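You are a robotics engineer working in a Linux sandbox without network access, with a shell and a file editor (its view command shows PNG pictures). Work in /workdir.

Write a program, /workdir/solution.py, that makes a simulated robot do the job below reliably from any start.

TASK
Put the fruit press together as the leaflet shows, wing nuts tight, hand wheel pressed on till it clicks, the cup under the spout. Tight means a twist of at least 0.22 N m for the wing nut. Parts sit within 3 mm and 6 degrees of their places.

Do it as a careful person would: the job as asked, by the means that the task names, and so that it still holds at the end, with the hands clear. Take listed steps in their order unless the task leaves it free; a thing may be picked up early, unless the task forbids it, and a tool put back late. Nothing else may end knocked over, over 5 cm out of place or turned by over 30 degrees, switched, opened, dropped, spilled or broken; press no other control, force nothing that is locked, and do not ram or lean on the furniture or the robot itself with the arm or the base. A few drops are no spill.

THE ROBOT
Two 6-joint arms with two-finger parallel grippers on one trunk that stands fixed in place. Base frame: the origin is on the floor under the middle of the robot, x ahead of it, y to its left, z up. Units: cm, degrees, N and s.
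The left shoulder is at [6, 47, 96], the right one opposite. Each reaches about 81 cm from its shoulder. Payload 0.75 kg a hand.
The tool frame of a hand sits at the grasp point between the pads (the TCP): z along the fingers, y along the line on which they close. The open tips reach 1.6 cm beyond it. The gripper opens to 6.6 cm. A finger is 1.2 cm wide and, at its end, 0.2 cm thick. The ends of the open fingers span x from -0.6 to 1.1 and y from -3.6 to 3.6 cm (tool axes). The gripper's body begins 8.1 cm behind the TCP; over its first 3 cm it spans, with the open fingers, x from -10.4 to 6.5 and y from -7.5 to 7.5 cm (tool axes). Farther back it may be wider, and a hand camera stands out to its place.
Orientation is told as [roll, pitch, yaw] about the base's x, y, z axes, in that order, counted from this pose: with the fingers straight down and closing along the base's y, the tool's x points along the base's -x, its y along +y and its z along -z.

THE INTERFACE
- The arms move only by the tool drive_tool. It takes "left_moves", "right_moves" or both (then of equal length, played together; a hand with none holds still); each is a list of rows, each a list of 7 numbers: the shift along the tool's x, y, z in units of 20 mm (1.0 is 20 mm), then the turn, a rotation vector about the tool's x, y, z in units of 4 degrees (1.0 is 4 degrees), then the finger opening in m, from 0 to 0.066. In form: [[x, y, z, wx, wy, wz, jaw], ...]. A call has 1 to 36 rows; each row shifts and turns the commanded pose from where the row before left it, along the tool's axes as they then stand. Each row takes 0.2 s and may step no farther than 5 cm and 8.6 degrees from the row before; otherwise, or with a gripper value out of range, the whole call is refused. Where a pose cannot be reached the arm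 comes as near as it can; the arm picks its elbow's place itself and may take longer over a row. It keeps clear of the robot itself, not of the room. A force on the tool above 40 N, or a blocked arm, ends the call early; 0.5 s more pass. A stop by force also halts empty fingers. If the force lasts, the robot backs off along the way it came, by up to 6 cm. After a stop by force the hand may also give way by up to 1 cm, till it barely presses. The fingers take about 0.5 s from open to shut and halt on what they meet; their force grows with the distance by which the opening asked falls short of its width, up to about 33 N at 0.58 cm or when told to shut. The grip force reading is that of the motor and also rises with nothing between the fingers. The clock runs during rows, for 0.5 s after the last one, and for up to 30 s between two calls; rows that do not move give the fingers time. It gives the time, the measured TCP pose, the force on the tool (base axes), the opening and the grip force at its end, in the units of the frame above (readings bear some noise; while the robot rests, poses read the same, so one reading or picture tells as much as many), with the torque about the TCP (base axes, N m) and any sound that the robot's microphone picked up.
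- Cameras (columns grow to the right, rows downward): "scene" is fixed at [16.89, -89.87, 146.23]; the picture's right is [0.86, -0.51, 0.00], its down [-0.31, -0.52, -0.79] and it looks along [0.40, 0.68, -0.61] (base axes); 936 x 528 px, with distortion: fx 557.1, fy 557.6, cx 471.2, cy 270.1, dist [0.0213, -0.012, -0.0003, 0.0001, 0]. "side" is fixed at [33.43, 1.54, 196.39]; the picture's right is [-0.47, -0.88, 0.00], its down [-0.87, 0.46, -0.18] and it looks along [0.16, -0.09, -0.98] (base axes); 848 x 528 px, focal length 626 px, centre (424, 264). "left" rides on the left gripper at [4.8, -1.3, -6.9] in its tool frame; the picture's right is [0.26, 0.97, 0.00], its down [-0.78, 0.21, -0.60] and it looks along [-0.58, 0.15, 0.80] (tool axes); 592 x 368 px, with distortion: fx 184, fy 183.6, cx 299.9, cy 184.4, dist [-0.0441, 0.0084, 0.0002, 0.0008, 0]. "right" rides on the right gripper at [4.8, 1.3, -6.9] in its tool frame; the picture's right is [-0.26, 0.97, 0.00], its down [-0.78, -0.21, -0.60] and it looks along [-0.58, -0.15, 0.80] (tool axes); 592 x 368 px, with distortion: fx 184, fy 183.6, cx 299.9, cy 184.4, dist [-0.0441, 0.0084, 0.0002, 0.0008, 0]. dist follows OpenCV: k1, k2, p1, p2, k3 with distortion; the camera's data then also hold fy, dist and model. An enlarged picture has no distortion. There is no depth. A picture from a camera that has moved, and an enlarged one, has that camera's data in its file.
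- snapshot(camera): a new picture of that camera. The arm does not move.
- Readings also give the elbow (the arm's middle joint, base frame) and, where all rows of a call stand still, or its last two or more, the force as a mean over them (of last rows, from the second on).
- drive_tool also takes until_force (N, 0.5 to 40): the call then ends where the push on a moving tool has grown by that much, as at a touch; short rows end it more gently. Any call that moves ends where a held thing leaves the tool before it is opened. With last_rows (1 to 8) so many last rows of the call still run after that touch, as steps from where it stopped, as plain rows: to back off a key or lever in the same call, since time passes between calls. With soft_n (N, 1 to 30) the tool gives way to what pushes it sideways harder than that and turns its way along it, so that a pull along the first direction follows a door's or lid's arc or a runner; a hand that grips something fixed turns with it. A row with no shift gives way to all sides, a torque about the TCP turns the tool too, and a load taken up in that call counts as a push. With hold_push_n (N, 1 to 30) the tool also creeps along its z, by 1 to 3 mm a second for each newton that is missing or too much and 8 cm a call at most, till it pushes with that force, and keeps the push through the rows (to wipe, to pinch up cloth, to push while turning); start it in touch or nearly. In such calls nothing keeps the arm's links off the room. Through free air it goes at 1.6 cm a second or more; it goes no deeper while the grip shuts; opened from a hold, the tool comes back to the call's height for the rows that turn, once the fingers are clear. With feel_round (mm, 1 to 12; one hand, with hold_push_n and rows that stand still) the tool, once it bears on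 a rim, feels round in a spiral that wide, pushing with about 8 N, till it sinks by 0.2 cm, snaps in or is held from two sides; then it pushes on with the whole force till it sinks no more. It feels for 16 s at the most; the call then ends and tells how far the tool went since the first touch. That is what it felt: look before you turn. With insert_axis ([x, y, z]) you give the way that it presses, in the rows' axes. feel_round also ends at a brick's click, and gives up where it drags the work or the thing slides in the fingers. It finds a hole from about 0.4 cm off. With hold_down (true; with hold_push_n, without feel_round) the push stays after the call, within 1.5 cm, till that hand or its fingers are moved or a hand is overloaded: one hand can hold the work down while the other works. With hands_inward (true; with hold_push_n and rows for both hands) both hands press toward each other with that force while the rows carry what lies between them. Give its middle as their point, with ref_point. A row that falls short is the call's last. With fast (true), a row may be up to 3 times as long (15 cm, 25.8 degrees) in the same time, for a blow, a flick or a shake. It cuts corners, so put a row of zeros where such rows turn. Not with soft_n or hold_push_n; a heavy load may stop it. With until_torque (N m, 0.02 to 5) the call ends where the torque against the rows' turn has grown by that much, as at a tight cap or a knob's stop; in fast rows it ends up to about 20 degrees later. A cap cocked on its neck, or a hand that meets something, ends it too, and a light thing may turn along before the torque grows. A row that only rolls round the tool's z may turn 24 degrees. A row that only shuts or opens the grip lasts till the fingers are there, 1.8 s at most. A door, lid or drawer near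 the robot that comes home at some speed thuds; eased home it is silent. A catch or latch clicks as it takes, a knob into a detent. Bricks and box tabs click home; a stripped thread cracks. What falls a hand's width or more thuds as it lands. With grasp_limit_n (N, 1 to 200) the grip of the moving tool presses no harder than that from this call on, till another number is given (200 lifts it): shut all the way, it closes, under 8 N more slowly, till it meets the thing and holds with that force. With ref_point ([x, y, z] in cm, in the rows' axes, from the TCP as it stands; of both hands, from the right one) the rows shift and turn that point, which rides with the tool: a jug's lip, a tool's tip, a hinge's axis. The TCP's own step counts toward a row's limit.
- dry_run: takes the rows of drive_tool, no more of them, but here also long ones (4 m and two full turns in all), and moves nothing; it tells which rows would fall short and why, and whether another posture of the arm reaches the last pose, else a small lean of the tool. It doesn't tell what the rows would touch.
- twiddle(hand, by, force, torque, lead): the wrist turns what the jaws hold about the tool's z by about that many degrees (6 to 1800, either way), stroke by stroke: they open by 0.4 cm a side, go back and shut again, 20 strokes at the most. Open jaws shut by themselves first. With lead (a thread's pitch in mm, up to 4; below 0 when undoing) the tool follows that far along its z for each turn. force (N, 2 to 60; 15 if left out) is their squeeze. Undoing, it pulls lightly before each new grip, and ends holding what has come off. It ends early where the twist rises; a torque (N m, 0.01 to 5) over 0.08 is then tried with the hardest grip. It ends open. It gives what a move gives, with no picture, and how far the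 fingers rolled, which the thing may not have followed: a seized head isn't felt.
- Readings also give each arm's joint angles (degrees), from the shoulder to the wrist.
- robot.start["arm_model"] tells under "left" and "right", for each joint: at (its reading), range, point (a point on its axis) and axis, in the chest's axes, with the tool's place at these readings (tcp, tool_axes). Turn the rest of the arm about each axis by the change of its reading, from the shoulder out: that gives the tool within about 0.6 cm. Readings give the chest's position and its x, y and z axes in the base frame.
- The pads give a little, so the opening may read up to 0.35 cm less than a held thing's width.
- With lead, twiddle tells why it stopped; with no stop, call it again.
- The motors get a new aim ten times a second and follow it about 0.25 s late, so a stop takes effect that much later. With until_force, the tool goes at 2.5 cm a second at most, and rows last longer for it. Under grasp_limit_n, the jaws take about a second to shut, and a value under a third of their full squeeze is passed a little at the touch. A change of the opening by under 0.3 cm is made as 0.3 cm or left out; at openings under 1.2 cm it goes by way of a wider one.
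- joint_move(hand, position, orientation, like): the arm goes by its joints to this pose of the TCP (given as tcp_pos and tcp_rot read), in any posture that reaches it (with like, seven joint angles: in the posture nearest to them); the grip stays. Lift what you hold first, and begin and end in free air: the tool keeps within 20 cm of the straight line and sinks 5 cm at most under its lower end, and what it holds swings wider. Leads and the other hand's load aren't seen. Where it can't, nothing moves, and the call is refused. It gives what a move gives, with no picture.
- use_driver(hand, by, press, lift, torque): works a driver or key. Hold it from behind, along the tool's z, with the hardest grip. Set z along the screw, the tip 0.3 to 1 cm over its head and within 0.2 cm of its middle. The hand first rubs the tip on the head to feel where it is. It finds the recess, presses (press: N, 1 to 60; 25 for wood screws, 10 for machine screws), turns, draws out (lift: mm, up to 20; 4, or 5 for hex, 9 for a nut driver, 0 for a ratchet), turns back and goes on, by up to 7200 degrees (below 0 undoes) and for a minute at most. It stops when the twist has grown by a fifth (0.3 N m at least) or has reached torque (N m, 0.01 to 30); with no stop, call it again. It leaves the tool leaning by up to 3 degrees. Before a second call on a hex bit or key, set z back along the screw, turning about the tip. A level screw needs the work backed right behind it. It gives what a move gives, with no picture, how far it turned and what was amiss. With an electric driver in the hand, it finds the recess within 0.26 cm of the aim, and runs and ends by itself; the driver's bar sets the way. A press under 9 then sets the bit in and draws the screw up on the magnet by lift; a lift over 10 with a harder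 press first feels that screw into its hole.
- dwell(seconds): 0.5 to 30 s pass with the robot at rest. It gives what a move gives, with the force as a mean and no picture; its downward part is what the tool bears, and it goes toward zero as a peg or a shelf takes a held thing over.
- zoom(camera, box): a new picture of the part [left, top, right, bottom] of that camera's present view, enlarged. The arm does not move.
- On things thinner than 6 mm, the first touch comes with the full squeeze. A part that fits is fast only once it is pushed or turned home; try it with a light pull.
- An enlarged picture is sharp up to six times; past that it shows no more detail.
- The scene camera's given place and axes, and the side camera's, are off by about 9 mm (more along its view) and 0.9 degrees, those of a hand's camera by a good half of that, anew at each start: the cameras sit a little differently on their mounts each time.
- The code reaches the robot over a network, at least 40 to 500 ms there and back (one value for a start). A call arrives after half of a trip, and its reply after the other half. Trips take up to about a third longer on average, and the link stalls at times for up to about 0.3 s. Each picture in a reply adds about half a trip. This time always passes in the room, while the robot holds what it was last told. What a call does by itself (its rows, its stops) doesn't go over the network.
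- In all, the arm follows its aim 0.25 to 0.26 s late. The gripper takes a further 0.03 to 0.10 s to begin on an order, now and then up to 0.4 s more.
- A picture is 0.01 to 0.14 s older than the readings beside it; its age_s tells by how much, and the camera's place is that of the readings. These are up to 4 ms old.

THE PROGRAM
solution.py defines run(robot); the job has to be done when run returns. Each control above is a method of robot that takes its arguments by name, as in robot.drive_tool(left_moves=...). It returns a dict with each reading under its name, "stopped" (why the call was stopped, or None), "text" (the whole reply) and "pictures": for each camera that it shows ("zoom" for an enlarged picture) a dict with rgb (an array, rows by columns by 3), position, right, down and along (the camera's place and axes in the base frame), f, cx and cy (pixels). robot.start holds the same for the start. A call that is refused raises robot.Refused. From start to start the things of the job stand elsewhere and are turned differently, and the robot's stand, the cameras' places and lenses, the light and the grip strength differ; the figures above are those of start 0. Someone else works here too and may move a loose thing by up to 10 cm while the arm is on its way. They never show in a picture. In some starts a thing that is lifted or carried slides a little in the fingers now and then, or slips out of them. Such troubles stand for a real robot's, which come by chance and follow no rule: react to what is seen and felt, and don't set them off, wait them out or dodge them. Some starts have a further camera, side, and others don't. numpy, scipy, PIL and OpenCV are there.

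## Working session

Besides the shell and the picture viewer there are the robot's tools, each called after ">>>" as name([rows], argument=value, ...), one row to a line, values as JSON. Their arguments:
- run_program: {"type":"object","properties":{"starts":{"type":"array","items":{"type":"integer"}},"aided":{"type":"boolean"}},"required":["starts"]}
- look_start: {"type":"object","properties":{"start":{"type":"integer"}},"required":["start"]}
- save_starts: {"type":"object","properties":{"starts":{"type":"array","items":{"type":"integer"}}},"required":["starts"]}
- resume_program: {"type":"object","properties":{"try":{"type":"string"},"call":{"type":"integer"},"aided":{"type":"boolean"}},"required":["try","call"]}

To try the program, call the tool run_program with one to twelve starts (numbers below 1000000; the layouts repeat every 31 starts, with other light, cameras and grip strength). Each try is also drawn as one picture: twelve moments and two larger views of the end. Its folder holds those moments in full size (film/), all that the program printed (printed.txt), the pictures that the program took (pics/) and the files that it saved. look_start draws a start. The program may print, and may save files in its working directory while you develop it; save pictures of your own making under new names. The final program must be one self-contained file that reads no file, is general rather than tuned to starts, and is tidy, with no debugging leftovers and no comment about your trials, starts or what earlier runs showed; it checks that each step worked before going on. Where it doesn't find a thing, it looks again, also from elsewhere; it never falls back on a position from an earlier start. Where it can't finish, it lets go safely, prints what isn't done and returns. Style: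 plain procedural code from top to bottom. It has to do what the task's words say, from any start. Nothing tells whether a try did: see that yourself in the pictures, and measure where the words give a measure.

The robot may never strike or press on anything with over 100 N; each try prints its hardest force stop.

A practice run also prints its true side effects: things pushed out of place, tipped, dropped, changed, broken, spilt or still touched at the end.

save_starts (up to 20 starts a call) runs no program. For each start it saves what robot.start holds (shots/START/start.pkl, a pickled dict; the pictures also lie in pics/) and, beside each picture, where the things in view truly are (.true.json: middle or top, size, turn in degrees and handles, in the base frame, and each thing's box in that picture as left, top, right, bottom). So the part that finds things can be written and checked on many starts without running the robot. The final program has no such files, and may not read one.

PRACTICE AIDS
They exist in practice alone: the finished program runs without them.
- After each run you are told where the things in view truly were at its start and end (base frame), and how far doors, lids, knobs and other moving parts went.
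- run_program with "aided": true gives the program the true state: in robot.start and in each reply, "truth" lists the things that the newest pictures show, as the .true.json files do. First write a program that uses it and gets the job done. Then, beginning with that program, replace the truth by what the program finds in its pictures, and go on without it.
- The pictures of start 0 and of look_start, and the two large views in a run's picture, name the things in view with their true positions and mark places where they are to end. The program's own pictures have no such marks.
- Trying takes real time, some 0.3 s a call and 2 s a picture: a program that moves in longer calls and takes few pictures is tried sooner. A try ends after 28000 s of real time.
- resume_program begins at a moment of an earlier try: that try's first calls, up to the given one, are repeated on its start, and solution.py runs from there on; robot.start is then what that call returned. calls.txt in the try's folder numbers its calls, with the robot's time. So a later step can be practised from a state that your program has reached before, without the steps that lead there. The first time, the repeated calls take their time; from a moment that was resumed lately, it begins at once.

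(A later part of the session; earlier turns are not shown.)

```bash
cd /workdir/dev/src; cat h_plan.py
```

```text
# ---------------------------------------------------------------- choosing grips and ways

PARK = np.array([0.0, -40, 110, 0, 70, 0])
NEUTRAL = np.array([0.0, 0, 90, 0, 0, 0])
REACHES = np.array([1.2, 1.2, 0.9, 0.4, 0.5, 0.2])
PAD_X_OFFSET = 0.38
TIGHT, ROOMY, LEAST_SPARE = 0.12, 1.8, 0.5
FROM_SPOUT = [Z * 0.45 - X * 1.3, Z * 0.45 - X * 2.6, Z * 2.5 - X * 3]
NO_WAY = Record(cost=np.inf)


def grips(point, width, tilts, azimuth=0.0, depth=0.8, cost=0.0, spare=1.4, floor=-9.0, frame=np.eye(4)):
    """Tool poses in a part's frame that close along its y (turned by azimuth), with the camera below or above."""
    found = []
    for tilt in tilts:
        for side in (0, 180):
            R = turns(2, azimuth) @ turns(1, 180 - tilt) @ turns(2, side)
            T = pose(R, point - R @ [PAD_X_OFFSET, 0, depth])
            T[2, 3] += max(floor - apply(T, [(-0.11, 0, 1.6), (0.85, 0, 1.6)])[:, 2].min(), 0)
            found.append(Record(T=frame @ T, width=width, opening=min(width + spare, 6.6), cost=cost + abs(tilt) / 45))
    return found


TILTS = (0, 12, 24, 33, 42, 50, 58, 66, 74, 82, 90)
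ROUND = [at(yaw=a) for a in range(0, 360, 12)]
HALVES = [at(), at(yaw=180)]
STRAINER.alike, STRAINER.grips = ROUND, grips([0, 0, 2.25], 1.58, TILTS[:9], depth=0.9, spare=2)
HOOP.alike, HOOP.grips = ROUND, grips([0, 5.68, 0.7], 1.84, range(-56, 57, 8), depth=1.05, floor=0.35)
WHEEL.alike = [at(yaw=a) for a in range(0, 360, 90)]
WHEEL.grips = [g for a in range(0, 90, 10) for g in grips([0, 0, 1.9], 2.6, TILTS[:8], a, 1.0, spare=2)]
CUP.alike, CUP.grips = ROUND, grips([0, 0, 2.2], 5.2, TILTS[2:9], depth=0.9)
SLEEVE.alike = ROUND + [at(z=SLEEVE_LENGTH) @ pose(turns(0, 180)) @ T for T in ROUND]
SLEEVE.grips = (grips([0, 0, 4.8], 2.0, TILTS, depth=0.7, spare=2) +
                [g for a in (0, 4, 8) for g in grips([0, 0, 5.6], 2.0, range(30, 58, 3), a, 1.25, 4)] +
                grips([0, -1.8, 1.0], 2.0, range(0, 49, 8), 90, 1.0, 3, 2, floor=0.3, frame=inverse(SLEEVE.rests[1])))
YOKE.alike = HALVES
YOKE.grips = [g for a in range(0, 180, 15) for g in grips([0, 0, 7.8], 1.26, TILTS[4:], a, 0.7, spare=2.4) +
              grips([0, 0, 10.0], 0.94, TILTS[-2:], a, 0.9, 2, 2.4)]
STAVE.alike = HALVES + [at(z=STAVE_LENGTH) @ pose(turns(0, 180)) @ T for T in HALVES]
STAVE.grips = (grips([0, 0, 7.8], 1.0, TILTS, depth=0.6) + grips([-0.8, 0, 8.3], 1.0, TILTS[1:], depth=1.0, cost=1) +
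               grips([0, 0, 8.0], 2.8, TILTS, 90, 0.9, 0.5, 1.2) + grips([0, 0, 8.5], 2.8, TILTS[2:], 90, 1.2, 1.2, 1.2) +
               grips([-1.05, 0, 8.4], 1.0, TILTS[3:], depth=1.2, cost=2.5) +
               [g for skew in (-27, -19, 19, 27) for g in grips([0, 0, 8.4], 2.85, TILTS[6:], 90 + skew, 1.15, 9 + abs(skew) / 7, 1.2)] +
               grips([0, -3.4, 0.5], 2.8, range(0, 49, 8), 90, 1.3, 3, floor=0.25, frame=inverse(STAVE.rests[1])))
NUT.alike = HALVES
NUT.level_grips = grips([0, 0, 1.5], 3.6, [90], 90, 1.15)[:1] + grips([0, 0, 1.25], 3.6, [90], 90, 1.3, 3)[:1]
NUT.grips = NUT.level_grips + [
    g for skew in (0, 10, -10, 20, -20, 30, -30, 40, -40) for sign in (1, -1)
    for g in grips([-0.4 * np.sign(skew) * (abs(skew) > 25), -0.15 if abs(skew) > 25 else -0.6, 0.84], 3.6,
                   sign * np.array([0, 10, 20, 28, 35, 40, 45, 50, 54, 58]), 90 + skew, 1.15, abs(skew) / 9, frame=inverse(NUT.rests[0]))]
NUT.grips += grips([0, -0.2, 0.66], 3.6, range(-48, 49, 12), 90, 1.2, 2, floor=0.22, frame=inverse(NUT.rests[3]))


def spot(places, path, costs=0.0, **traits):
    """Where a part stands or is to stand: poses that will do, and the shifts that lead out of there."""
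    places = np.array(places)
    usual = dict(homes=places, rim=0.0, deep_enough=np.inf, anchor=world.base, arms=world.arms, grips=None, company=[], daring=0.0, finish=None)
    where = Record(places=places, path=np.array(path, float), costs=costs + np.zeros(len(places)), known={}, **{**usual, **traits})
    where.origin = place(where.anchor)
    return where


def resting_spot(kind, T, company=(), daring=0.0):
    under_spout = kind is CUP and norm(apply(place(world.base), X * PAD_X) - T[:3, 3]) < 2.5
    racks = [rack for rack in world.things if rack.kind is RACK and distance(RACK, apply(inverse(place(rack)), [apply(T, kind.middle) - Z * 4.3]))[0] < 0.7]
    traits = dict(anchor=racks[0], rim=RACK_DEPTH, deep_enough=0.85) if racks and kind is STAVE else {}
    return spot([T @ S for S in kind.alike], FROM_SPOUT if under_spout else [Z * 1.2, Z * 3.2], company=list(company), daring=daring, **traits)


def room():
    T = at(*place(world.base)[:2, 3], TABLE)
    return [(TABLE_TOP, T), (WALL, T), (TRUNK, np.eye(4))]


def strain(arm, q):
    """How awkward postures are; infinite for those that the arm can't take."""
    q = q - world.x[arm.error]
    cost = (np.maximum(42 - q[..., 2], 0) / 8 + np.maximum(28 - np.abs(q[..., 4]), 0) / 8 + (q[..., 3] / 100) ** 2 +
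            (q[..., 5] / 130) ** 2 + np.maximum(q[..., 4] - 105, 0) / 8 + np.maximum(q[..., 1] - 65, 0) / 2)
    return np.where(allowed(q) & (np.abs(q[..., 4]) > 5), cost, np.inf)


def joints_for(arm, T, near=NEUTRAL):
    return backward(arm, shifted(T, -world.x[arm.stand]), near)


def tool_at(arm, q):
    return shifted(forward(arm, q), world.x[arm.stand])


def room_left(arm, q, opening, others, daring=0.0):
    """The clearance of the fingers, or that of the rest of the arm less what it needs on top."""
    shapes = arm_shapes(arm, q, opening)
    if abs(q[4]) > 70 and clearance(shapes[2:3], scenery(shapes[4:5]), 1.0) < 0.5:
        return -1.0
    least = clearance(shapes[:1], others, 1.0 - daring, -daring)
    return daring + (clearance(shapes[1:5], others, least + 0.5, -daring) - 0.5 if least > -daring else least)


def reaches(where, arm, grip):
    """Tool poses, postures and their costs for each of the spot's poses."""
    key = arm, grip
    if key not in where.known:
        tools = where.places @ grip.T
        Q = joints_for(arm, tools)
        costs = where.costs + strain(arm, Q)
        if costs.min() < np.inf:
            out = joints_for(arm, shifted(tools, where.path[-1]), Q)
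            costs[~allowed(out - world.x[arm.error]) | (np.abs(out - Q).max(1) > 60)] = np.inf
        where.known[key] = tools, Q, costs
    return where.known[key]


def squeeze_cost(room):
    return 3 * (1 - room) ** 2 + 10 * max(0.45 - room, 0) if room > TIGHT else np.inf


def try_stance(thing, where, arm, grip, k):
    """What it costs the arm to have that grip on the thing in the spot's k-th pose, and how it gets away."""
    if 'others' not in where.known:
        where.known['others'] = scenery(shapes_of([t for t in world.things if t is not thing and not t.hand]) + room() + where.company)
    others, (tool, q, cost) = where.known['others'], [column[k] for column in reaches(where, arm, grip)]
    least = room_left(arm, q, grip.width, others, where.daring)
    for shift in where.path:
        if least > TIGHT:
            least = min(least, room_left(arm, joints_for(arm, shifted(tool, shift), q), grip.width, others, where.daring))
    if least <= TIGHT:
        return NO_WAY
    stance = way_out(arm, q, grip, others, scenery([(thing.kind, where.places[k])]), least, where.daring)
    return Record(cost=cost + stance.cost, q=q, index=k, way=stance.way, opening=stance.opening, spot=where)


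def stance_at(thing, where, arm, grip, limit=np.inf):
    """The best posture, at a cost under the limit, in which the arm has that grip on the thing at the spot."""
    costs, best = reaches(where, arm, grip)[2], NO_WAY
    for k in np.argsort(costs)[:72]:
        if costs[k] >= min(best.cost, limit) - 0.3:
            break
        key = arm, grip, k
        if key not in where.known:
            where.known[key] = try_stance(thing, where, arm, grip, k)
        if where.known[key].cost < min(best.cost - 0.2, limit):
            best = where.known[key]
    return best


def way_out(arm, q, grip, others, own, least=1.0, daring=0.0):
    """The best opening and way for the hand to draw back from its own part, past the others."""
    T = tool_at(arm, q)
    best = Record(cost=np.inf, way=-4.5 * T[:3, 2], opening=grip.width + LEAST_SPARE)
    for opening, extra in ((grip.opening, 0), (grip.width + LEAST_SPARE, 1.5)):
        most = min(least, room_left(arm, q, opening, others, daring)) if extra + squeeze_cost(least) < best.cost else 0
        for way in (-T[:3, 2], unit(Z - T[:3, 2]), Z) if most > daring or extra else ():
            if extra + squeeze_cost(most) > best.cost - 0.3:
                break
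            back = joints_for(arm, shifted(T, np.outer([0.7, 1.5, 3, 4.5], way)), q)
            tight = most if allowed(back - world.x[arm.error]).all() and np.abs(back - q).max() < 35 else 0
            for posture in back:
                if tight > TIGHT:
                    tight = min(tight, room_left(arm, posture, opening, others, daring) + 0.05, room_left(arm, posture, opening, own, daring) + 0.25)
            if extra + squeeze_cost(tight) < best.cost - 0.1:
                best = Record(cost=extra + squeeze_cost(tight), way=way * 4.5, opening=opening)
    return best


def choices(thing, spots, limit=np.inf, count=1, arms=None):
    """The best few pairs of arm and grip that serve at all of the spots, best first."""
    pairs = [([reaches(where, arm, grip)[2].min() for where in spots], arm, grip)
             for arm in arms or spots[0].arms for grip in spots[0].grips or thing.kind.grips]
    found = []
    for bounds, arm, grip in sorted(pairs, key=lambda pair: sum(pair[0]) + pair[2].cost):
        cost, stances = sum(bounds) + grip.cost, []
        if cost >= limit:
            break
        for where, bound in zip(spots, bounds):
            if cost < limit:
                stances.append(stance_at(thing, where, arm, grip, limit - cost + bound))
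                cost += stances[-1].cost - bound
        if cost < limit:
            found.append(Record(cost=cost, thing=thing, arm=arm, grip=grip, put=stances[0], take=stances[-1]))
            found.sort(key=lambda move: move.cost)
            limit = found[count - 1].cost - 0.4 if len(found) >= count else limit
    return found[:count]


def best_move(thing, spots, limit=np.inf):
    """The move from the last of the spots to the first."""
    return (choices(thing, spots, limit) or [NO_WAY])[0]


def free_places(thing, wishes, company=()):
    """Empty places on the table for the thing, sorted by how well one of the moves in each list of wishes serves there."""
    kind, press = thing.kind, place(world.base)[:3, 3]
    grid = np.array([(x, y, TABLE) for x in np.arange(press[0] - 21.5, press[0] + 16, 2) for y in np.arange(-44, 45, 2)])
    shapes = shapes_of([t for t in world.things if t is not thing and not t.hand]) + list(company)
    space = np.min([distance(m, apply(inverse(T), grid + Z * z)) for m, T in shapes for z in (0.3, 2.5, 6)], 0)
    space = np.minimum(space - min(np.abs(np.r_[kind.low[:2], kind.high[:2]])), grid[:, 0] - press[0] + 23)
    grid, space = grid[space > 1.1], space[space > 1.1]
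    yaws = [0] if len(kind.alike) >= len(ROUND) else range(0, 360 if kind is NUT else 180, 20)
    places = np.vstack([pose(turns(2, np.full(len(grid), yaw)), grid) for yaw in yaws]) @ kind.rests[0]
    costs = np.tile(8 / space, len(yaws))
    for moves in wishes:
        tools = [places[:, None] @ np.array(kind.alike) @ move.grip.T for move in moves]
        costs = costs + np.min([move.cost + strain(move.arm, joints_for(move.arm, T)).min(1) for move, T in zip(moves, tools)], 0)
    others = scenery(shapes)
    while costs.min() < np.inf:
        T = places[costs.argmin()]
        costs[(norm(places[:, :3, 3] - T[:3, 3]) < 4.5) & (norm(places[:, :3, 0] - T[:3, 0]) < 0.4)] = np.inf
        if clearance([(kind, T)], others, 1.1) > 1.0:
            yield resting_spot(kind, T, company)


def relay(thing, source, target, puts, limit, company=()):
    """The cheapest pair of moves by way of a free place on the table, told as its first move at the cost of both."""
    best = NO_WAY
    takes = [move for arm in world.arms for move in choices(thing, [source], count=len(puts) + 1, arms=[arm])]
    for stop in islice(free_places(thing, [puts, takes], company), 12 if limit < np.inf else 60) if takes else []:
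        second = best_move(thing, [target, stop], limit - 6)
        first = best_move(thing, [stop, source], limit - 5 - second.cost) if second is not NO_WAY else NO_WAY
        if first is not NO_WAY:
            best = first
            best.cost = limit = first.cost + second.cost + 4
        if limit < puts[0].cost + 9:
            break
    return best


def next_move(things, target):
    """The move that takes one of the things to the target, or else to a place on the table from where one does."""
    sources, best = [(thing, resting_spot(thing.kind, place(thing))) for thing in things], NO_WAY
    for thing, source in sources:
        best = min(best, best_move(thing, [target, source], best.cost), key=lambda move: move.cost)
    for count in (5, 40):
        if best is NO_WAY or count == 5 and best.cost > best_move(things[0], [target]).cost + 8:
            puts = choices(things[0], [target], count=count)
            for thing, source in sorted(sources, key=lambda s: best_move(s[0], s[1:]).cost)[:2] if puts else []:
                best = min(best, relay(thing, source, target, puts, best.cost), key=lambda move: move.cost)
    return best


def aside_move(thing, kept_free=()):
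    """A move to a place on the table from where the part can be fetched when the press stands built round it."""
    target = thing.kind.seat()
    for count, daring in ((5, 0), (40, 0), (40, 0.25), (40, 0.5), (40, 0.75)):
        source, puts = resting_spot(thing.kind, place(thing), daring=daring), choices(thing, [target], count=count)
        move = relay(thing, source, target, puts, np.inf, [(BUILT, place(world.base)), *kept_free]) if puts else NO_WAY
        if move is not NO_WAY:
            break
    return move


def small_parts():
    return [thing for thing in world.things if thing.kind in (SLEEVE, NUT, WHEEL, CUP) and not thing.seated]


def rescuing_move(kind):
    """A move that takes a part which is needed later from where the growing press would shut it in."""
    for thing in small_parts() if kind in (STRAINER, STAVE) else []:
        if norm(gap(place(thing), place(world.base))[:2]) < 25:
            later = best_move(thing, [resting_spot(thing.kind, place(thing), [(BUILT, place(world.base))])])
            if later.cost > 7 and later.cost >= best_move(thing, [resting_spot(thing.kind, place(thing))]).cost + 3:
                move = aside_move(thing)
                if move is not NO_WAY:
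                    return move
    return NO_WAY


def clearing_move(things, seat_for):
    """A move that takes away another part which leaves the things no room."""
    places = [place(things[0])[:3, 3], place(world.base)[:3, 3] * [1, 0, 1] - X * 16]
    for other in sorted(set(small_parts()) - set(things), key=lambda other: norm(place(other)[:3, 3] - places).min())[:5]:
        world.things.remove(other)
        wish = next_move(things, seat_for())
        world.things.append(other)
        if wish is not NO_WAY:
            move = aside_move(other, [(ELBOW_ROOM, at(*stance.spot.places[0][:2, 3], TABLE)) for stance in (wish.take, wish.put)])
            if move is not NO_WAY:
                return move
    return NO_WAY


def moving_shapes(arm, q):
    shapes = arm_shapes(arm, q, arm.opening)
    return shapes[:5] + ([(arm.held.kind, tool_at(arm, q) @ own_pose(arm.held))] if arm.held else [])


def hindrances(arm):
    other = world.arms[arm is world.arms[0]]
    return scenery(shapes_of([t for t in world.things if t is not arm.held]) + room() +
                   arm_shapes(other, true_joints(other), other.opening))


def raised(arm, q, height):
    """The posture with the tool at least that high, drawn in as far as the arm's length calls for."""
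    T = tool_at(arm, q)
    T[2, 3] = max(T[2, 3], height)
    wrist = T[:3, 3] - T[:3, 2] * HAND - arm.shoulder
    excess = norm(wrist[:2]) - np.sqrt(max(59.0 ** 2 - wrist[2] ** 2, 100))
    T[:2, 3] -= unit(wrist[:2]) * max(excess, 0)
    return np.clip(joints_for(arm, T, q), LOWEST + world.x[arm.error], HIGHEST + world.x[arm.error])


def open_air(arm, start, others):
    """The nearest posture well clear of everything that the tool can go to in a straight line."""
    T, least = tool_at(arm, start), clearance(moving_shapes(arm, start), others, ROOMY)
    inward = unit((arm.shoulder - T[:3, 3]) * [1, 1, 0])
    ways = [Z, -T[:3, 2], Z - T[:3, 2], 3 * Z + inward, Z + inward] + [apply(at(yaw=a), inward + Z / 2) for a in range(0, 360, 40)]
    best, cost = start, 12 * (ROOMY - least)
    for way in ways:
        q, worst = start, least
        for length in np.arange(1.0, min(cost, 14)):
            last, q = q, joints_for(arm, shifted(T, unit(way) * length), q)
            room = clearance(moving_shapes(arm, q), others, ROOMY)
            worst = min(worst, room)
            if not allowed(q - world.x[arm.error]) or np.abs(q - last).max() > 25 or worst < min(least - 0.15, 0.5):
                break
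            if length + 12 * (ROOMY - room) + 8 * (least - worst) < cost:
                best, cost = q, length + 12 * (ROOMY - room) + 8 * (least - worst)
    return best


def joint_path(a, b, steps):
    """Postures from a to b. Where the wrist passes through straight the forearm can't be steered, so it stops rolling."""
    shares = np.linspace(0, 1, steps + 1)
    path = a + np.outer(shares, b - a)
    if a[4] * b[4] < 0:
        free = np.cumsum(np.r_[0, 0.02 + np.clip(np.abs(path[1:, 4] + path[:-1, 4]) / 16 - 1, 0, 1)])
        lag = (shares - free / free[-1]) * (b[3] - a[3])
        path += np.outer(lag, [0, 0, 0, -1, 0, 1])
    return path


def route(arm, start, goal, others):
    """Postures that lead from start to goal clear of everything: straight, over the top, or found by trial."""
    ends = [(tool_at(arm, q)[:3, 3], clearance(moving_shapes(arm, q), others, 2.0)) for q in (start, goal)]

    def passable(a, b, margin):
        steps = 2 + int(np.abs(b - a) @ REACHES / 2.5)
        if min(abs(a[4]), abs(b[4])) < 10 and abs(b[3] - a[3]) > 30 + 2 * abs(b[4] - a[4]) or a[4] * b[4] < 0 and abs(b[4] - a[4]) < 20 < abs(b[3] - a[3]):
            return False
        for q in joint_path(a, b, steps)[1:][world.random.permutation(steps)]:
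            tcp = tool_at(arm, q)[:3, 3]
            need = min([margin] + [least - 0.4 + 0.06 * margin * norm(tcp - p) for p, least in ends])
            if not allowed(q - world.x[arm.error], 0.5) or clearance(moving_shapes(arm, q), others, margin) < need:
                return False
        return True

    for margin in (2.5, 1.5):
        for way in [[]] + [[raised(arm, start, z), raised(arm, goal, z)] for z in (88, 94, 100, 106, 112, 120)]:
            stops = [start] + way + [goal]
            if all(passable(a, b, margin) for a, b in zip(stops, stops[1:])):
                return [b for a, b in zip(stops, stops[1:]) if np.abs(b - a).max() > 0.01]
    trees = [[start]], [[goal]]
    for k in range(800):
        own, aim = trees[k % 2], (start + goal + PARK) / 3 + world.random.normal(size=6) * 35
        path = min(own, key=lambda path: np.abs(path[-1] - aim) @ REACHES)
        q = path[-1] + (aim - path[-1]) * min(world.random.uniform(3, 25) / (np.abs(aim - path[-1]) @ REACHES), 1)
        if passable(path[-1], q, 1.5):
            own.append(path + [q])
            rest = min(trees[1 - k % 2], key=lambda path: np.abs(path[-1] - q) @ REACHES)
            if passable(q, rest[-1], 1.5):
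                left, stops = (own[-1] + rest[::-1])[::-1 if k % 2 else 1], []
                while len(left) > 1:
                    left = left[next(i for i in range(len(left) - 1, 0, -1) if i == 1 or passable(left[0], left[i], 1.5)):]
                    stops.append(left[0])
                return stops
    raise Setback('there is no free way for the arm')


# ---------------------------------------------------------------- where the parts belong

def seat(home, alike, rim, path=None, askew=((0, 0, 0, 0, 0),), anchor=None, **traits):
    """The spot of a part whose home lies that far under a rim. Rows of askew hold a rise, a turn and their cost."""
    anchor = anchor or world.base
    home = place(anchor) @ home
    return spot([home @ pose(rot(row[1:4]), Z * row[0]) @ S for row in askew for S in alike], path or [Z * (rim + 0.6) / 2, Z * (rim + 0.6)],
                np.repeat([row[4] for row in askew], len(alike)), homes=[home @ S for _ in askew for S in alike], rim=rim, anchor=anchor, **traits)


def strainer_seat():
    return seat(at(z=TRAY_FLOOR), ROUND, POCKET_TOP - TRAY_FLOOR)


def hoop_seat():
    return seat(at(z=HOOP_HOME), ROUND, TRAY_FLOOR + STAVE_LENGTH - HOOP_HOME)


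def sleeve_seat(side=1):
    return seat(at(0, side * POST_Y, COLUMN_TOP), ROUND, POST_TOP - COLUMN_TOP)


def yoke_seat():
    return seat(at(z=YOKE_HOME, yaw=90), HALVES, POST_TOP - YOKE_HOME - BEAM_LOW)


def cup_seat():
    return seat(at(PAD_X, 0, PAD_TOP), ROUND, 0, FROM_SPOUT)


def pocket_seat(k, company=()):
    askew = [(up, x, y, yaw, 1.7 * up + (abs(x) + abs(y) + abs(yaw)) / 2) for up in (0, 0.8)
             for x in (0, -4, 4) for y in (0, -4, 4, -8, 8)[:5 if up else 3] for yaw in (0, -4, 4)]
    return seat(pocket(k), HALVES, POCKET_TOP - TRAY_FLOOR, askew=askew, deep_enough=0.85,
                company=[(STAVE, place(world.base) @ pocket(j)) for j in company if j != k])


def pocket(k):
    return at(yaw=18 + 36 * k) @ at(POCKET_RADIUS, 0, TRAY_FLOOR, 90)


def pocket_order():
    """Far pockets come first, in the order in which their staves hinder each other least."""
    stave = Record(kind=STAVE)

    @lru_cache(maxsize=None)
    def effort(k, neighbours):
        return min(best_move(stave, [pocket_seat(k, neighbours)], 18).cost, 40) ** 2

    def total(order):
        return sum(effort(k, frozenset(order[:i]) & {(k + 1) % 10, (k - 1) % 10}) for i, k in enumerate(order))

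    return min(permutations((0, 9, 1, 8)), key=total) + (2, 7, 3, 6, 4, 5)
```

```bash
cd /workdir/dev/src; cat i_motion.py j_look.py
```

```text
# ---------------------------------------------------------------- moving the arms
# The joints are soft: a command has to lead its joint by the sag and, the way it moves, by the friction.

def call(control, **arguments):
    try:
        reply = getattr(world.robot, control)(**arguments)
    except world.robot.Refused:
        raise Setback('the robot refused a move')
    for arm in world.arms:
        q = read_joints(arm, reply)
        loosen(arm, np.abs(q - arm.q))
        arm.q, arm.opening = q, reply[arm.name + '_finger_gap']
    return reply


def sag_and_friction(arm, q):
    T = forward(arm, q)
    r = norm((T[:3, 3] - 14 * T[:3, 2] - arm.shoulder)[:2])
    return np.array([0, -0.024 * r, -0.7, 0, -0.15, 0]), np.array([0.25, 0.0145 * r, 0.45, 0.3, 0.35, 0.3])


def follow_up(arm, aim, reply):
    """Note the new command. After a stop the robot has set its own, which is known only roughly."""
    if np.abs(aim - arm.q).max() > 90:
        aim = backward(arm, forward(arm, aim), arm.q)
    arm.aim, arm.astray = (arm.q, True) if reply['stopped'] else (aim, arm.astray)
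    thing = arm.held
    if thing and (arm.opening < 0.28 or 'left the tool' in (reply['stopped'] or '')):
        lose(thing)
        raise Setback(f'the {thing.kind.name} slipped out of the fingers')


def swing_to(arm, aim):
    """Go by the joints; this also makes the command known exactly."""
    T = forward(arm, aim)
    angles = Rotation.from_matrix(T[:3, :3] @ FINGERS_DOWN).as_euler('xyz', degrees=True)
    reply = call('joint_move', hand=arm.name, position=T[:3, 3].tolist(), orientation=angles.tolist(),
                 like=np.insert(aim * arm.mirror, 2, 0).tolist())
    arm.astray = False
    follow_up(arm, aim, reply)


def drive(arm, aims, may_stop=False, **options):
    """Send the command through these postures, a row for each, or more rows where the way is long."""
    path = [arm.aim]
    for aim in np.clip(aims, LOWEST - LEEWAY, HIGHEST + LEEWAY):
        step = gap(forward(arm, path[-1]), forward(arm, aim))
        path.extend(np.linspace(path[-1], aim, 2 + int(max(norm(step[:3]) / 4.6, norm(step[3:]) / 8)))[1:])
    for some in np.array_split(path[1:], 1 + (len(path) - 2) // 36):
        poses = forward(arm, np.vstack([arm.aim, some]))
        rows = [[*step[:3, 3] / 2, *rotvec(step[:3, :3]) / 4, arm.jaw / 100] for step in inverse(poses[:-1]) @ poses[1:]]
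        reply = call('drive_tool', **{arm.name + '_moves': np.array(rows).tolist()}, **options)
        follow_up(arm, some[-1], reply)
        if reply['stopped'] and not may_stop:
            raise Setback('the arm met something on its way')
    return reply


def aims_for(arm, postures):
    """The commands that bring the joints through these true postures."""
    last = true_joints(arm)
    unseen, aims = last - arm.q - arm.bias, []
    lead = arm.aim - arm.q - arm.bias - sag_and_friction(arm, arm.q)[0]
    for q in postures:
        sag, friction = sag_and_friction(arm, q)
        lead = np.clip(lead + 4 * (q - last), -friction, friction)
        aims.append(q - unseen + sag + lead)
        last = q
    return np.array(aims)


def run_up(arm, goal, way):
    """Draw back along way and come to the goal afresh, so that every joint's friction acts the same each time."""
    q = joints_for(arm, goal, true_joints(arm))
    back = joints_for(arm, shifted(goal, way), q) - q
    back = np.where(back < 0, -1, 1) * np.maximum(np.abs(back), 0.2)
    sag, friction = sag_and_friction(arm, q)
    aim, lead = q - true_joints(arm) + arm.q + sag + arm.bias, -np.sign(back) * friction
    drive(arm, [aim + back * share - lead for share in (0.7, 1, 1)] + [aim + back * share + lead for share in np.linspace(1, 0, 6)])


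def learn(arm, miss, point):
    """Correct the commands for a miss of that point of the hand."""
    J = about(jacobian(arm, arm.q), point - tool_pose(arm)[:3, 3]) * np.array([[5], [5], [5], [1], [1], [1]])
    arm.bias = np.clip(arm.bias + np.linalg.solve(J.T @ J + 0.05 * np.eye(6), J.T @ (miss * [5, 5, 5, 1, 1, 1])), -3, 3)


def rest(arm):
    drive(arm, [arm.q + sag_and_friction(arm, arm.q)[0] + arm.bias] * 2)


def postures_to(arm, goals, pace):
    """Postures along straight lines through the tool poses, at most pace apart."""
    q, T, postures = true_joints(arm), tool_pose(arm), []
    for goal in goals:
        step = gap(T, goal)
        n = 1 + int(max(norm(step[:3]) / pace, norm(step[3:]) / 4))
        for k in range(n):
            q = joints_for(arm, nudged(T, step * (k + 1) / n), q)
            postures.append(q)
        T = goal
    return postures


def glide(arm, *goals, pace=0.5):
    drive(arm, aims_for(arm, postures_to(arm, goals, pace)))


def set_jaws(arm, opening, **options):
    arm.jaw = opening
    drive(arm, [arm.q + sag_and_friction(arm, arm.q)[0] + arm.bias] * 3, **options)


def easing(n):
    """Shares of a way for n rows that begin and end slowly."""
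    shares = np.cumsum(np.minimum(np.minimum(np.arange(n), np.arange(n)[::-1]) * 0.4 + 0.3, 1))
    return shares / shares[-1]


def sweep(arm, stops):
    """Go through the postures by the joints, easing into and out of each."""
    postures = [true_joints(arm)]
    for stop in stops:
        path = joint_path(postures[-1], stop, 60)
        steps = np.array([gap(A, B) for A, B in zip(forward(arm, path[:-1]), forward(arm, path[1:]))])
        length = np.r_[0, np.cumsum(np.max([norm(steps[:, :3]) / 4.2, norm(steps[:, 3:]) / 7.2, np.abs(np.diff(path, axis=0)).max(1) / 12], 0))]
        postures.extend(np.array([np.interp(easing(int(length[-1]) + 3) * length[-1], length, angles) for angles in path.T]).T)
    arm.bias = np.zeros(6)
    drive(arm, aims_for(arm, postures[1:]))


def travel(arm, goal):
    """Take the arm out into the open, and on to the open air next to the goal."""
    for _ in range(3):
        others = hindrances(arm)
        start = open_air(arm, true_joints(arm), others)
        stops = route(arm, start, open_air(arm, goal, others), others)
        if np.abs(start - true_joints(arm)).max() > 0.01:
            glide(arm, tool_at(arm, start), pace=0.8)
        if arm.astray:
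            with suppress(Setback):
                swing_to(arm, np.clip(arm.q + sag_and_friction(arm, arm.q)[0], LOWEST, HIGHEST))
        if stops:
            sweep(arm, stops)
        if not stops or np.abs(true_joints(arm) - stops[-1]).max() < 20:
            return
    raise Setback('the arm took another posture')


def other_arm(arm):
    return world.arms[arm is world.arms[0]]


def parked(arm):
    return np.abs(arm.q - PARK).max() < 5


def park(arm):
    if not parked(arm):
        travel(arm, PARK + world.x[arm.error])


# ---------------------------------------------------------------- looking

OUTLOOKS = np.array([[10.0, -19, 102, 0, 107, -48], [17, -1, 87, 0, 107, -58], [56, 10, 58, 0, 91, 21], [50, -12, 89, 0, 79, 11]])
LOOSE_PARTS = [YOKE, WHEEL, HOOP, STRAINER, CUP, NUT, NUT, SLEEVE, SLEEVE]


def take_view(camera, points=None):
    """A new picture, enlarged round the points if there are any."""
    if points is None:
        picture = world.robot.snapshot(camera=camera.name)['pictures'][camera.name]
    else:
        size = camera.lens.size
        uv = np.clip(project(camera.lens, apply(inverse(place(camera)), points)), 0, size)
        extent = size * np.clip(np.max(np.ptp(uv, axis=0) / size), 1 / 6, 1)
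        corner = np.clip((uv.min(0) + uv.max(0) - extent) / 2, 0, size - extent)
        picture = world.robot.zoom(camera=camera.name, box=np.r_[corner, corner + extent].round().tolist())['pictures']['zoom']
    world.P[camera.slot, camera.slot] += np.diag(np.repeat([0.004, 0.015] if camera.hand else [0.01, 0.003], 3) ** 2)
    return make_view(camera, picture)


def fit(thing, view, least=0.45):
    """Measure the thing and believe the result if its edges agree; None if the view does not show it."""
    found = measure(thing, view)
    if found and found.count > 30:
        if found.quality > least and found.surprise < 7:
            believe(found)
            return True
        return False


def ball(centre, radius):
    return centre + radius * np.vstack([np.eye(3), -np.eye(3)])


def outline(kind, T, margin=1.15):
    return apply(T, kind.middle + (kind.skin[::7] - kind.middle) * margin)


def shows(camera, thing, stance=None):
    """How many of the thing's marks the camera sees, counted up to a hundred."""
    return len(visible_marks(thing, camera, camera.lens, stance or present_stance(), 100)[0])


def look(thing, landmarks, points, cameras, play):
    """Measure the thing and the landmarks round the points, allowing it that play if it does not fit at once.
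    Tells whether it is there, or None if no camera sees its place."""
    views = [take_view(camera, points) for camera in cameras if shows(camera, thing) > 35]
    for view in views:
        for landmark in landmarks:
            fit(landmark, view)
    verdicts = [fit(thing, view) for view in views]
    if verdicts.count(False) > verdicts.count(True):
        doubt(thing, play)
        verdicts = [fit(thing, view, 0.52) for view in views]
    return verdicts.count(True) >= verdicts.count(False) if any(verdict is not None for verdict in verdicts) else None


def fixed_cameras():
    return [camera for camera in world.cameras if not camera.hand]


def sees(camera, points, stance=None, but=None):
    """The share of the points that lie in the camera's open view."""
    stance = stance or present_stance()
    C = place(camera, stance)
    return np.mean(in_picture(camera.lens, apply(inverse(C), points)) & ~hidden_by(screens(camera, stance, but), C[:3, 3], points))


def watch(arm, points, but=None, across=np.zeros(3)):
    """Take the hand to where its camera has the points in open view, if possible looking across that direction."""
    centre, size = points.mean(0), norm(points - points.mean(0)).max()
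    azimuth, dip, roll, far = [g.ravel() for g in np.meshgrid(range(0, 360, 20), (10, 25, 40, 55, 70, 85), range(0, 360, 45), (15, 23, 34))]
    sight = turns(2, azimuth) @ turns(1, 90 + dip)
    R = sight @ turns(2, roll) @ turns(1, 18)
    Q = joints_for(arm, pose(R, centre - sight[:, :, 2] * (far + size)[:, None] - R @ arm.camera.T[:3, 3]))
    costs = strain(arm, Q) + norm(Q - arm.q) / 150 + far / 12 + 4 * (sight[:, :, 2] @ across) ** 2 + (not across.any()) * (85 - dip) / 40
    mate = other_arm(arm)
    others, mates, best = hindrances(arm), scenery(arm_shapes(mate, true_joints(mate), mate.opening)), (np.inf, None)
    for k in np.argsort(costs)[:300]:
        if costs[k] < best[0] and all(clearance(moving_shapes(arm, Q[k]), near, room + 1) > room for near, room in ((mates, 6.5), (others, 3.5))):
            seen = sees(arm.camera, points, {**present_stance(), arm.name: (Q[k] - world.x[arm.error], arm.opening)}, but)
            if seen > 0.4 and costs[k] + 8 * (1 - seen) < best[0]:
                best = costs[k] + 8 * (1 - seen), Q[k]
    if best[1] is not None:
        travel(arm, best[1])
        rest(arm)
    return best[1] is not None


def free_arms(point):
    return sorted([arm for arm in world.arms if not arm.held], key=lambda arm: norm(point - arm.shoulder))


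def agreement(thing, T, views):
    """How well the thing's edges agree with the views if it lies at about T."""
    reseat(thing, T, STANDING)
    return np.mean([found.quality for found in (measure(thing, view) for view in views) if found and found.count > 30] or [0])


def find(thing, views, area=WORK_AREA, ways=(0,)):
    """Search the views for the thing and look closer at what may be it. If it is there, it joins the world's things."""
    kind, wary = thing.kind, len(ways) > 1
    for T, score in search(kind, views, area, ways):
        if score < 0.35:
            break
        frame, spots = ball(apply(T, kind.middle), kind.radius + 2.5), apply(T, kind.spots)
        if not any(sees(camera, spots) > 0.7 for camera in world.cameras if camera.hand or not wary):
            any(watch(arm, spots) for arm in free_arms(T[:3, 3]))
        close = [take_view(camera, frame) for camera in world.cameras if sees(camera, spots) > 0.7] or views
        guesses = [search(kind, close, T[:2, 3] + [[-3, -3], [3, 3]], [way])[0] for way in ways]
        T, score = max(guesses, key=lambda guess: wary and guess[1] + 3 * agreement(thing, guess[0], close))
        before = world.x, world.P.copy()
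        reseat(thing, T, STANDING)
        world.things.append(thing)
        verdicts = [fit(thing, view, 0.5 if wary else 0.42) for view in close]
        if score > 0.55 and verdicts.count(True) >= max(verdicts.count(False), 1):
            return True
        world.things.pop()
        world.x, world.P = before
    return False


def overview(move):
    """Pictures of the whole table from the fixed cameras and from several postures of each free arm."""
    views = [take_view(camera) for camera in fixed_cameras()]
    for arm in free_arms(np.zeros(3)):
        for q in OUTLOOKS * arm.mirror:
            move(arm, q)
            views.append(take_view(arm.camera))
            fit(arm.fingers, views[-1])
        move(arm, PARK)
    return views


def locate(thing):
    """Find a lost thing: near where it was, then from other sides, then anywhere."""
    centre, ways = thing.T[:3, 3], range(len(thing.kind.rests))
    ground = at(*centre[:2], TABLE + 1)
    area, frame = centre[:2] + [[-14, -14], [14, 14]], apply(ground, ring(13 + thing.kind.radius / 2, 0))
    patch, views = apply(ground, ring(4, 0) + ring(10, 0)), []
    for arm in [None] + free_arms(centre) if centre.any() else []:
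        if arm is None or watch(arm, patch):
            views += [take_view(camera, frame) for camera in world.cameras if sees(camera, patch) > 0.2]
            if find(thing, views, area, ways):
                return True
    for arm in free_arms(centre):
        park(arm)
    return find(thing, overview(travel), WORK_AREA, ways)


def add_thing(kind, T, sigma):
    world.things.append(new_thing(kind, T, sigma))
    return world.things[-1]


def find_base(views):
    guesses = sorted([search(BASE, [view])[0] + (view,) for view in views], key=lambda guess: -guess[1])
    world.base = add_thing(BASE, guesses[0][0], [6, 6, 0.02, 0.1, 0.1, 8])
    if sum(bool(fit(world.base, view, 0.4)) for _, _, view in guesses) < 2:
        raise Setback('the press was not found')


def survey():
    """Look over the table from all sides and find the press and its parts."""
    for arm in world.arms:
        swing_to(arm, (arm.q + PARK) / 2)
        swing_to(arm, PARK)
    views = overview(swing_to)
    find_base(views)
    press = place(world.base)[:2, 3]
    T, score = search(LEAFLET, views, press + [[12, -25], [32, 25]])[0]
    add_thing(LEAFLET, T if score > 0.6 else at(press[0] + 18, press[1], TABLE), STANDING)
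    for kind in [FULL_RACK] * 2 + LOOSE_PARTS:
        thing = new_thing(kind, np.eye(4), STANDING)
        if find(thing, views):
            for view in views if kind is not NUT else []:
                fit(thing, view, 0.5)
            if kind is FULL_RACK:
                thing.kind = RACK
                for slot in RACK_SLOTS:
                    add_thing(STAVE, place(thing) @ slot, [0.3, 0.3, 0.03, 1, 1, 2])
        else:
            reseat(thing, np.eye(4), STANDING)
            world.lost.append(thing)
```

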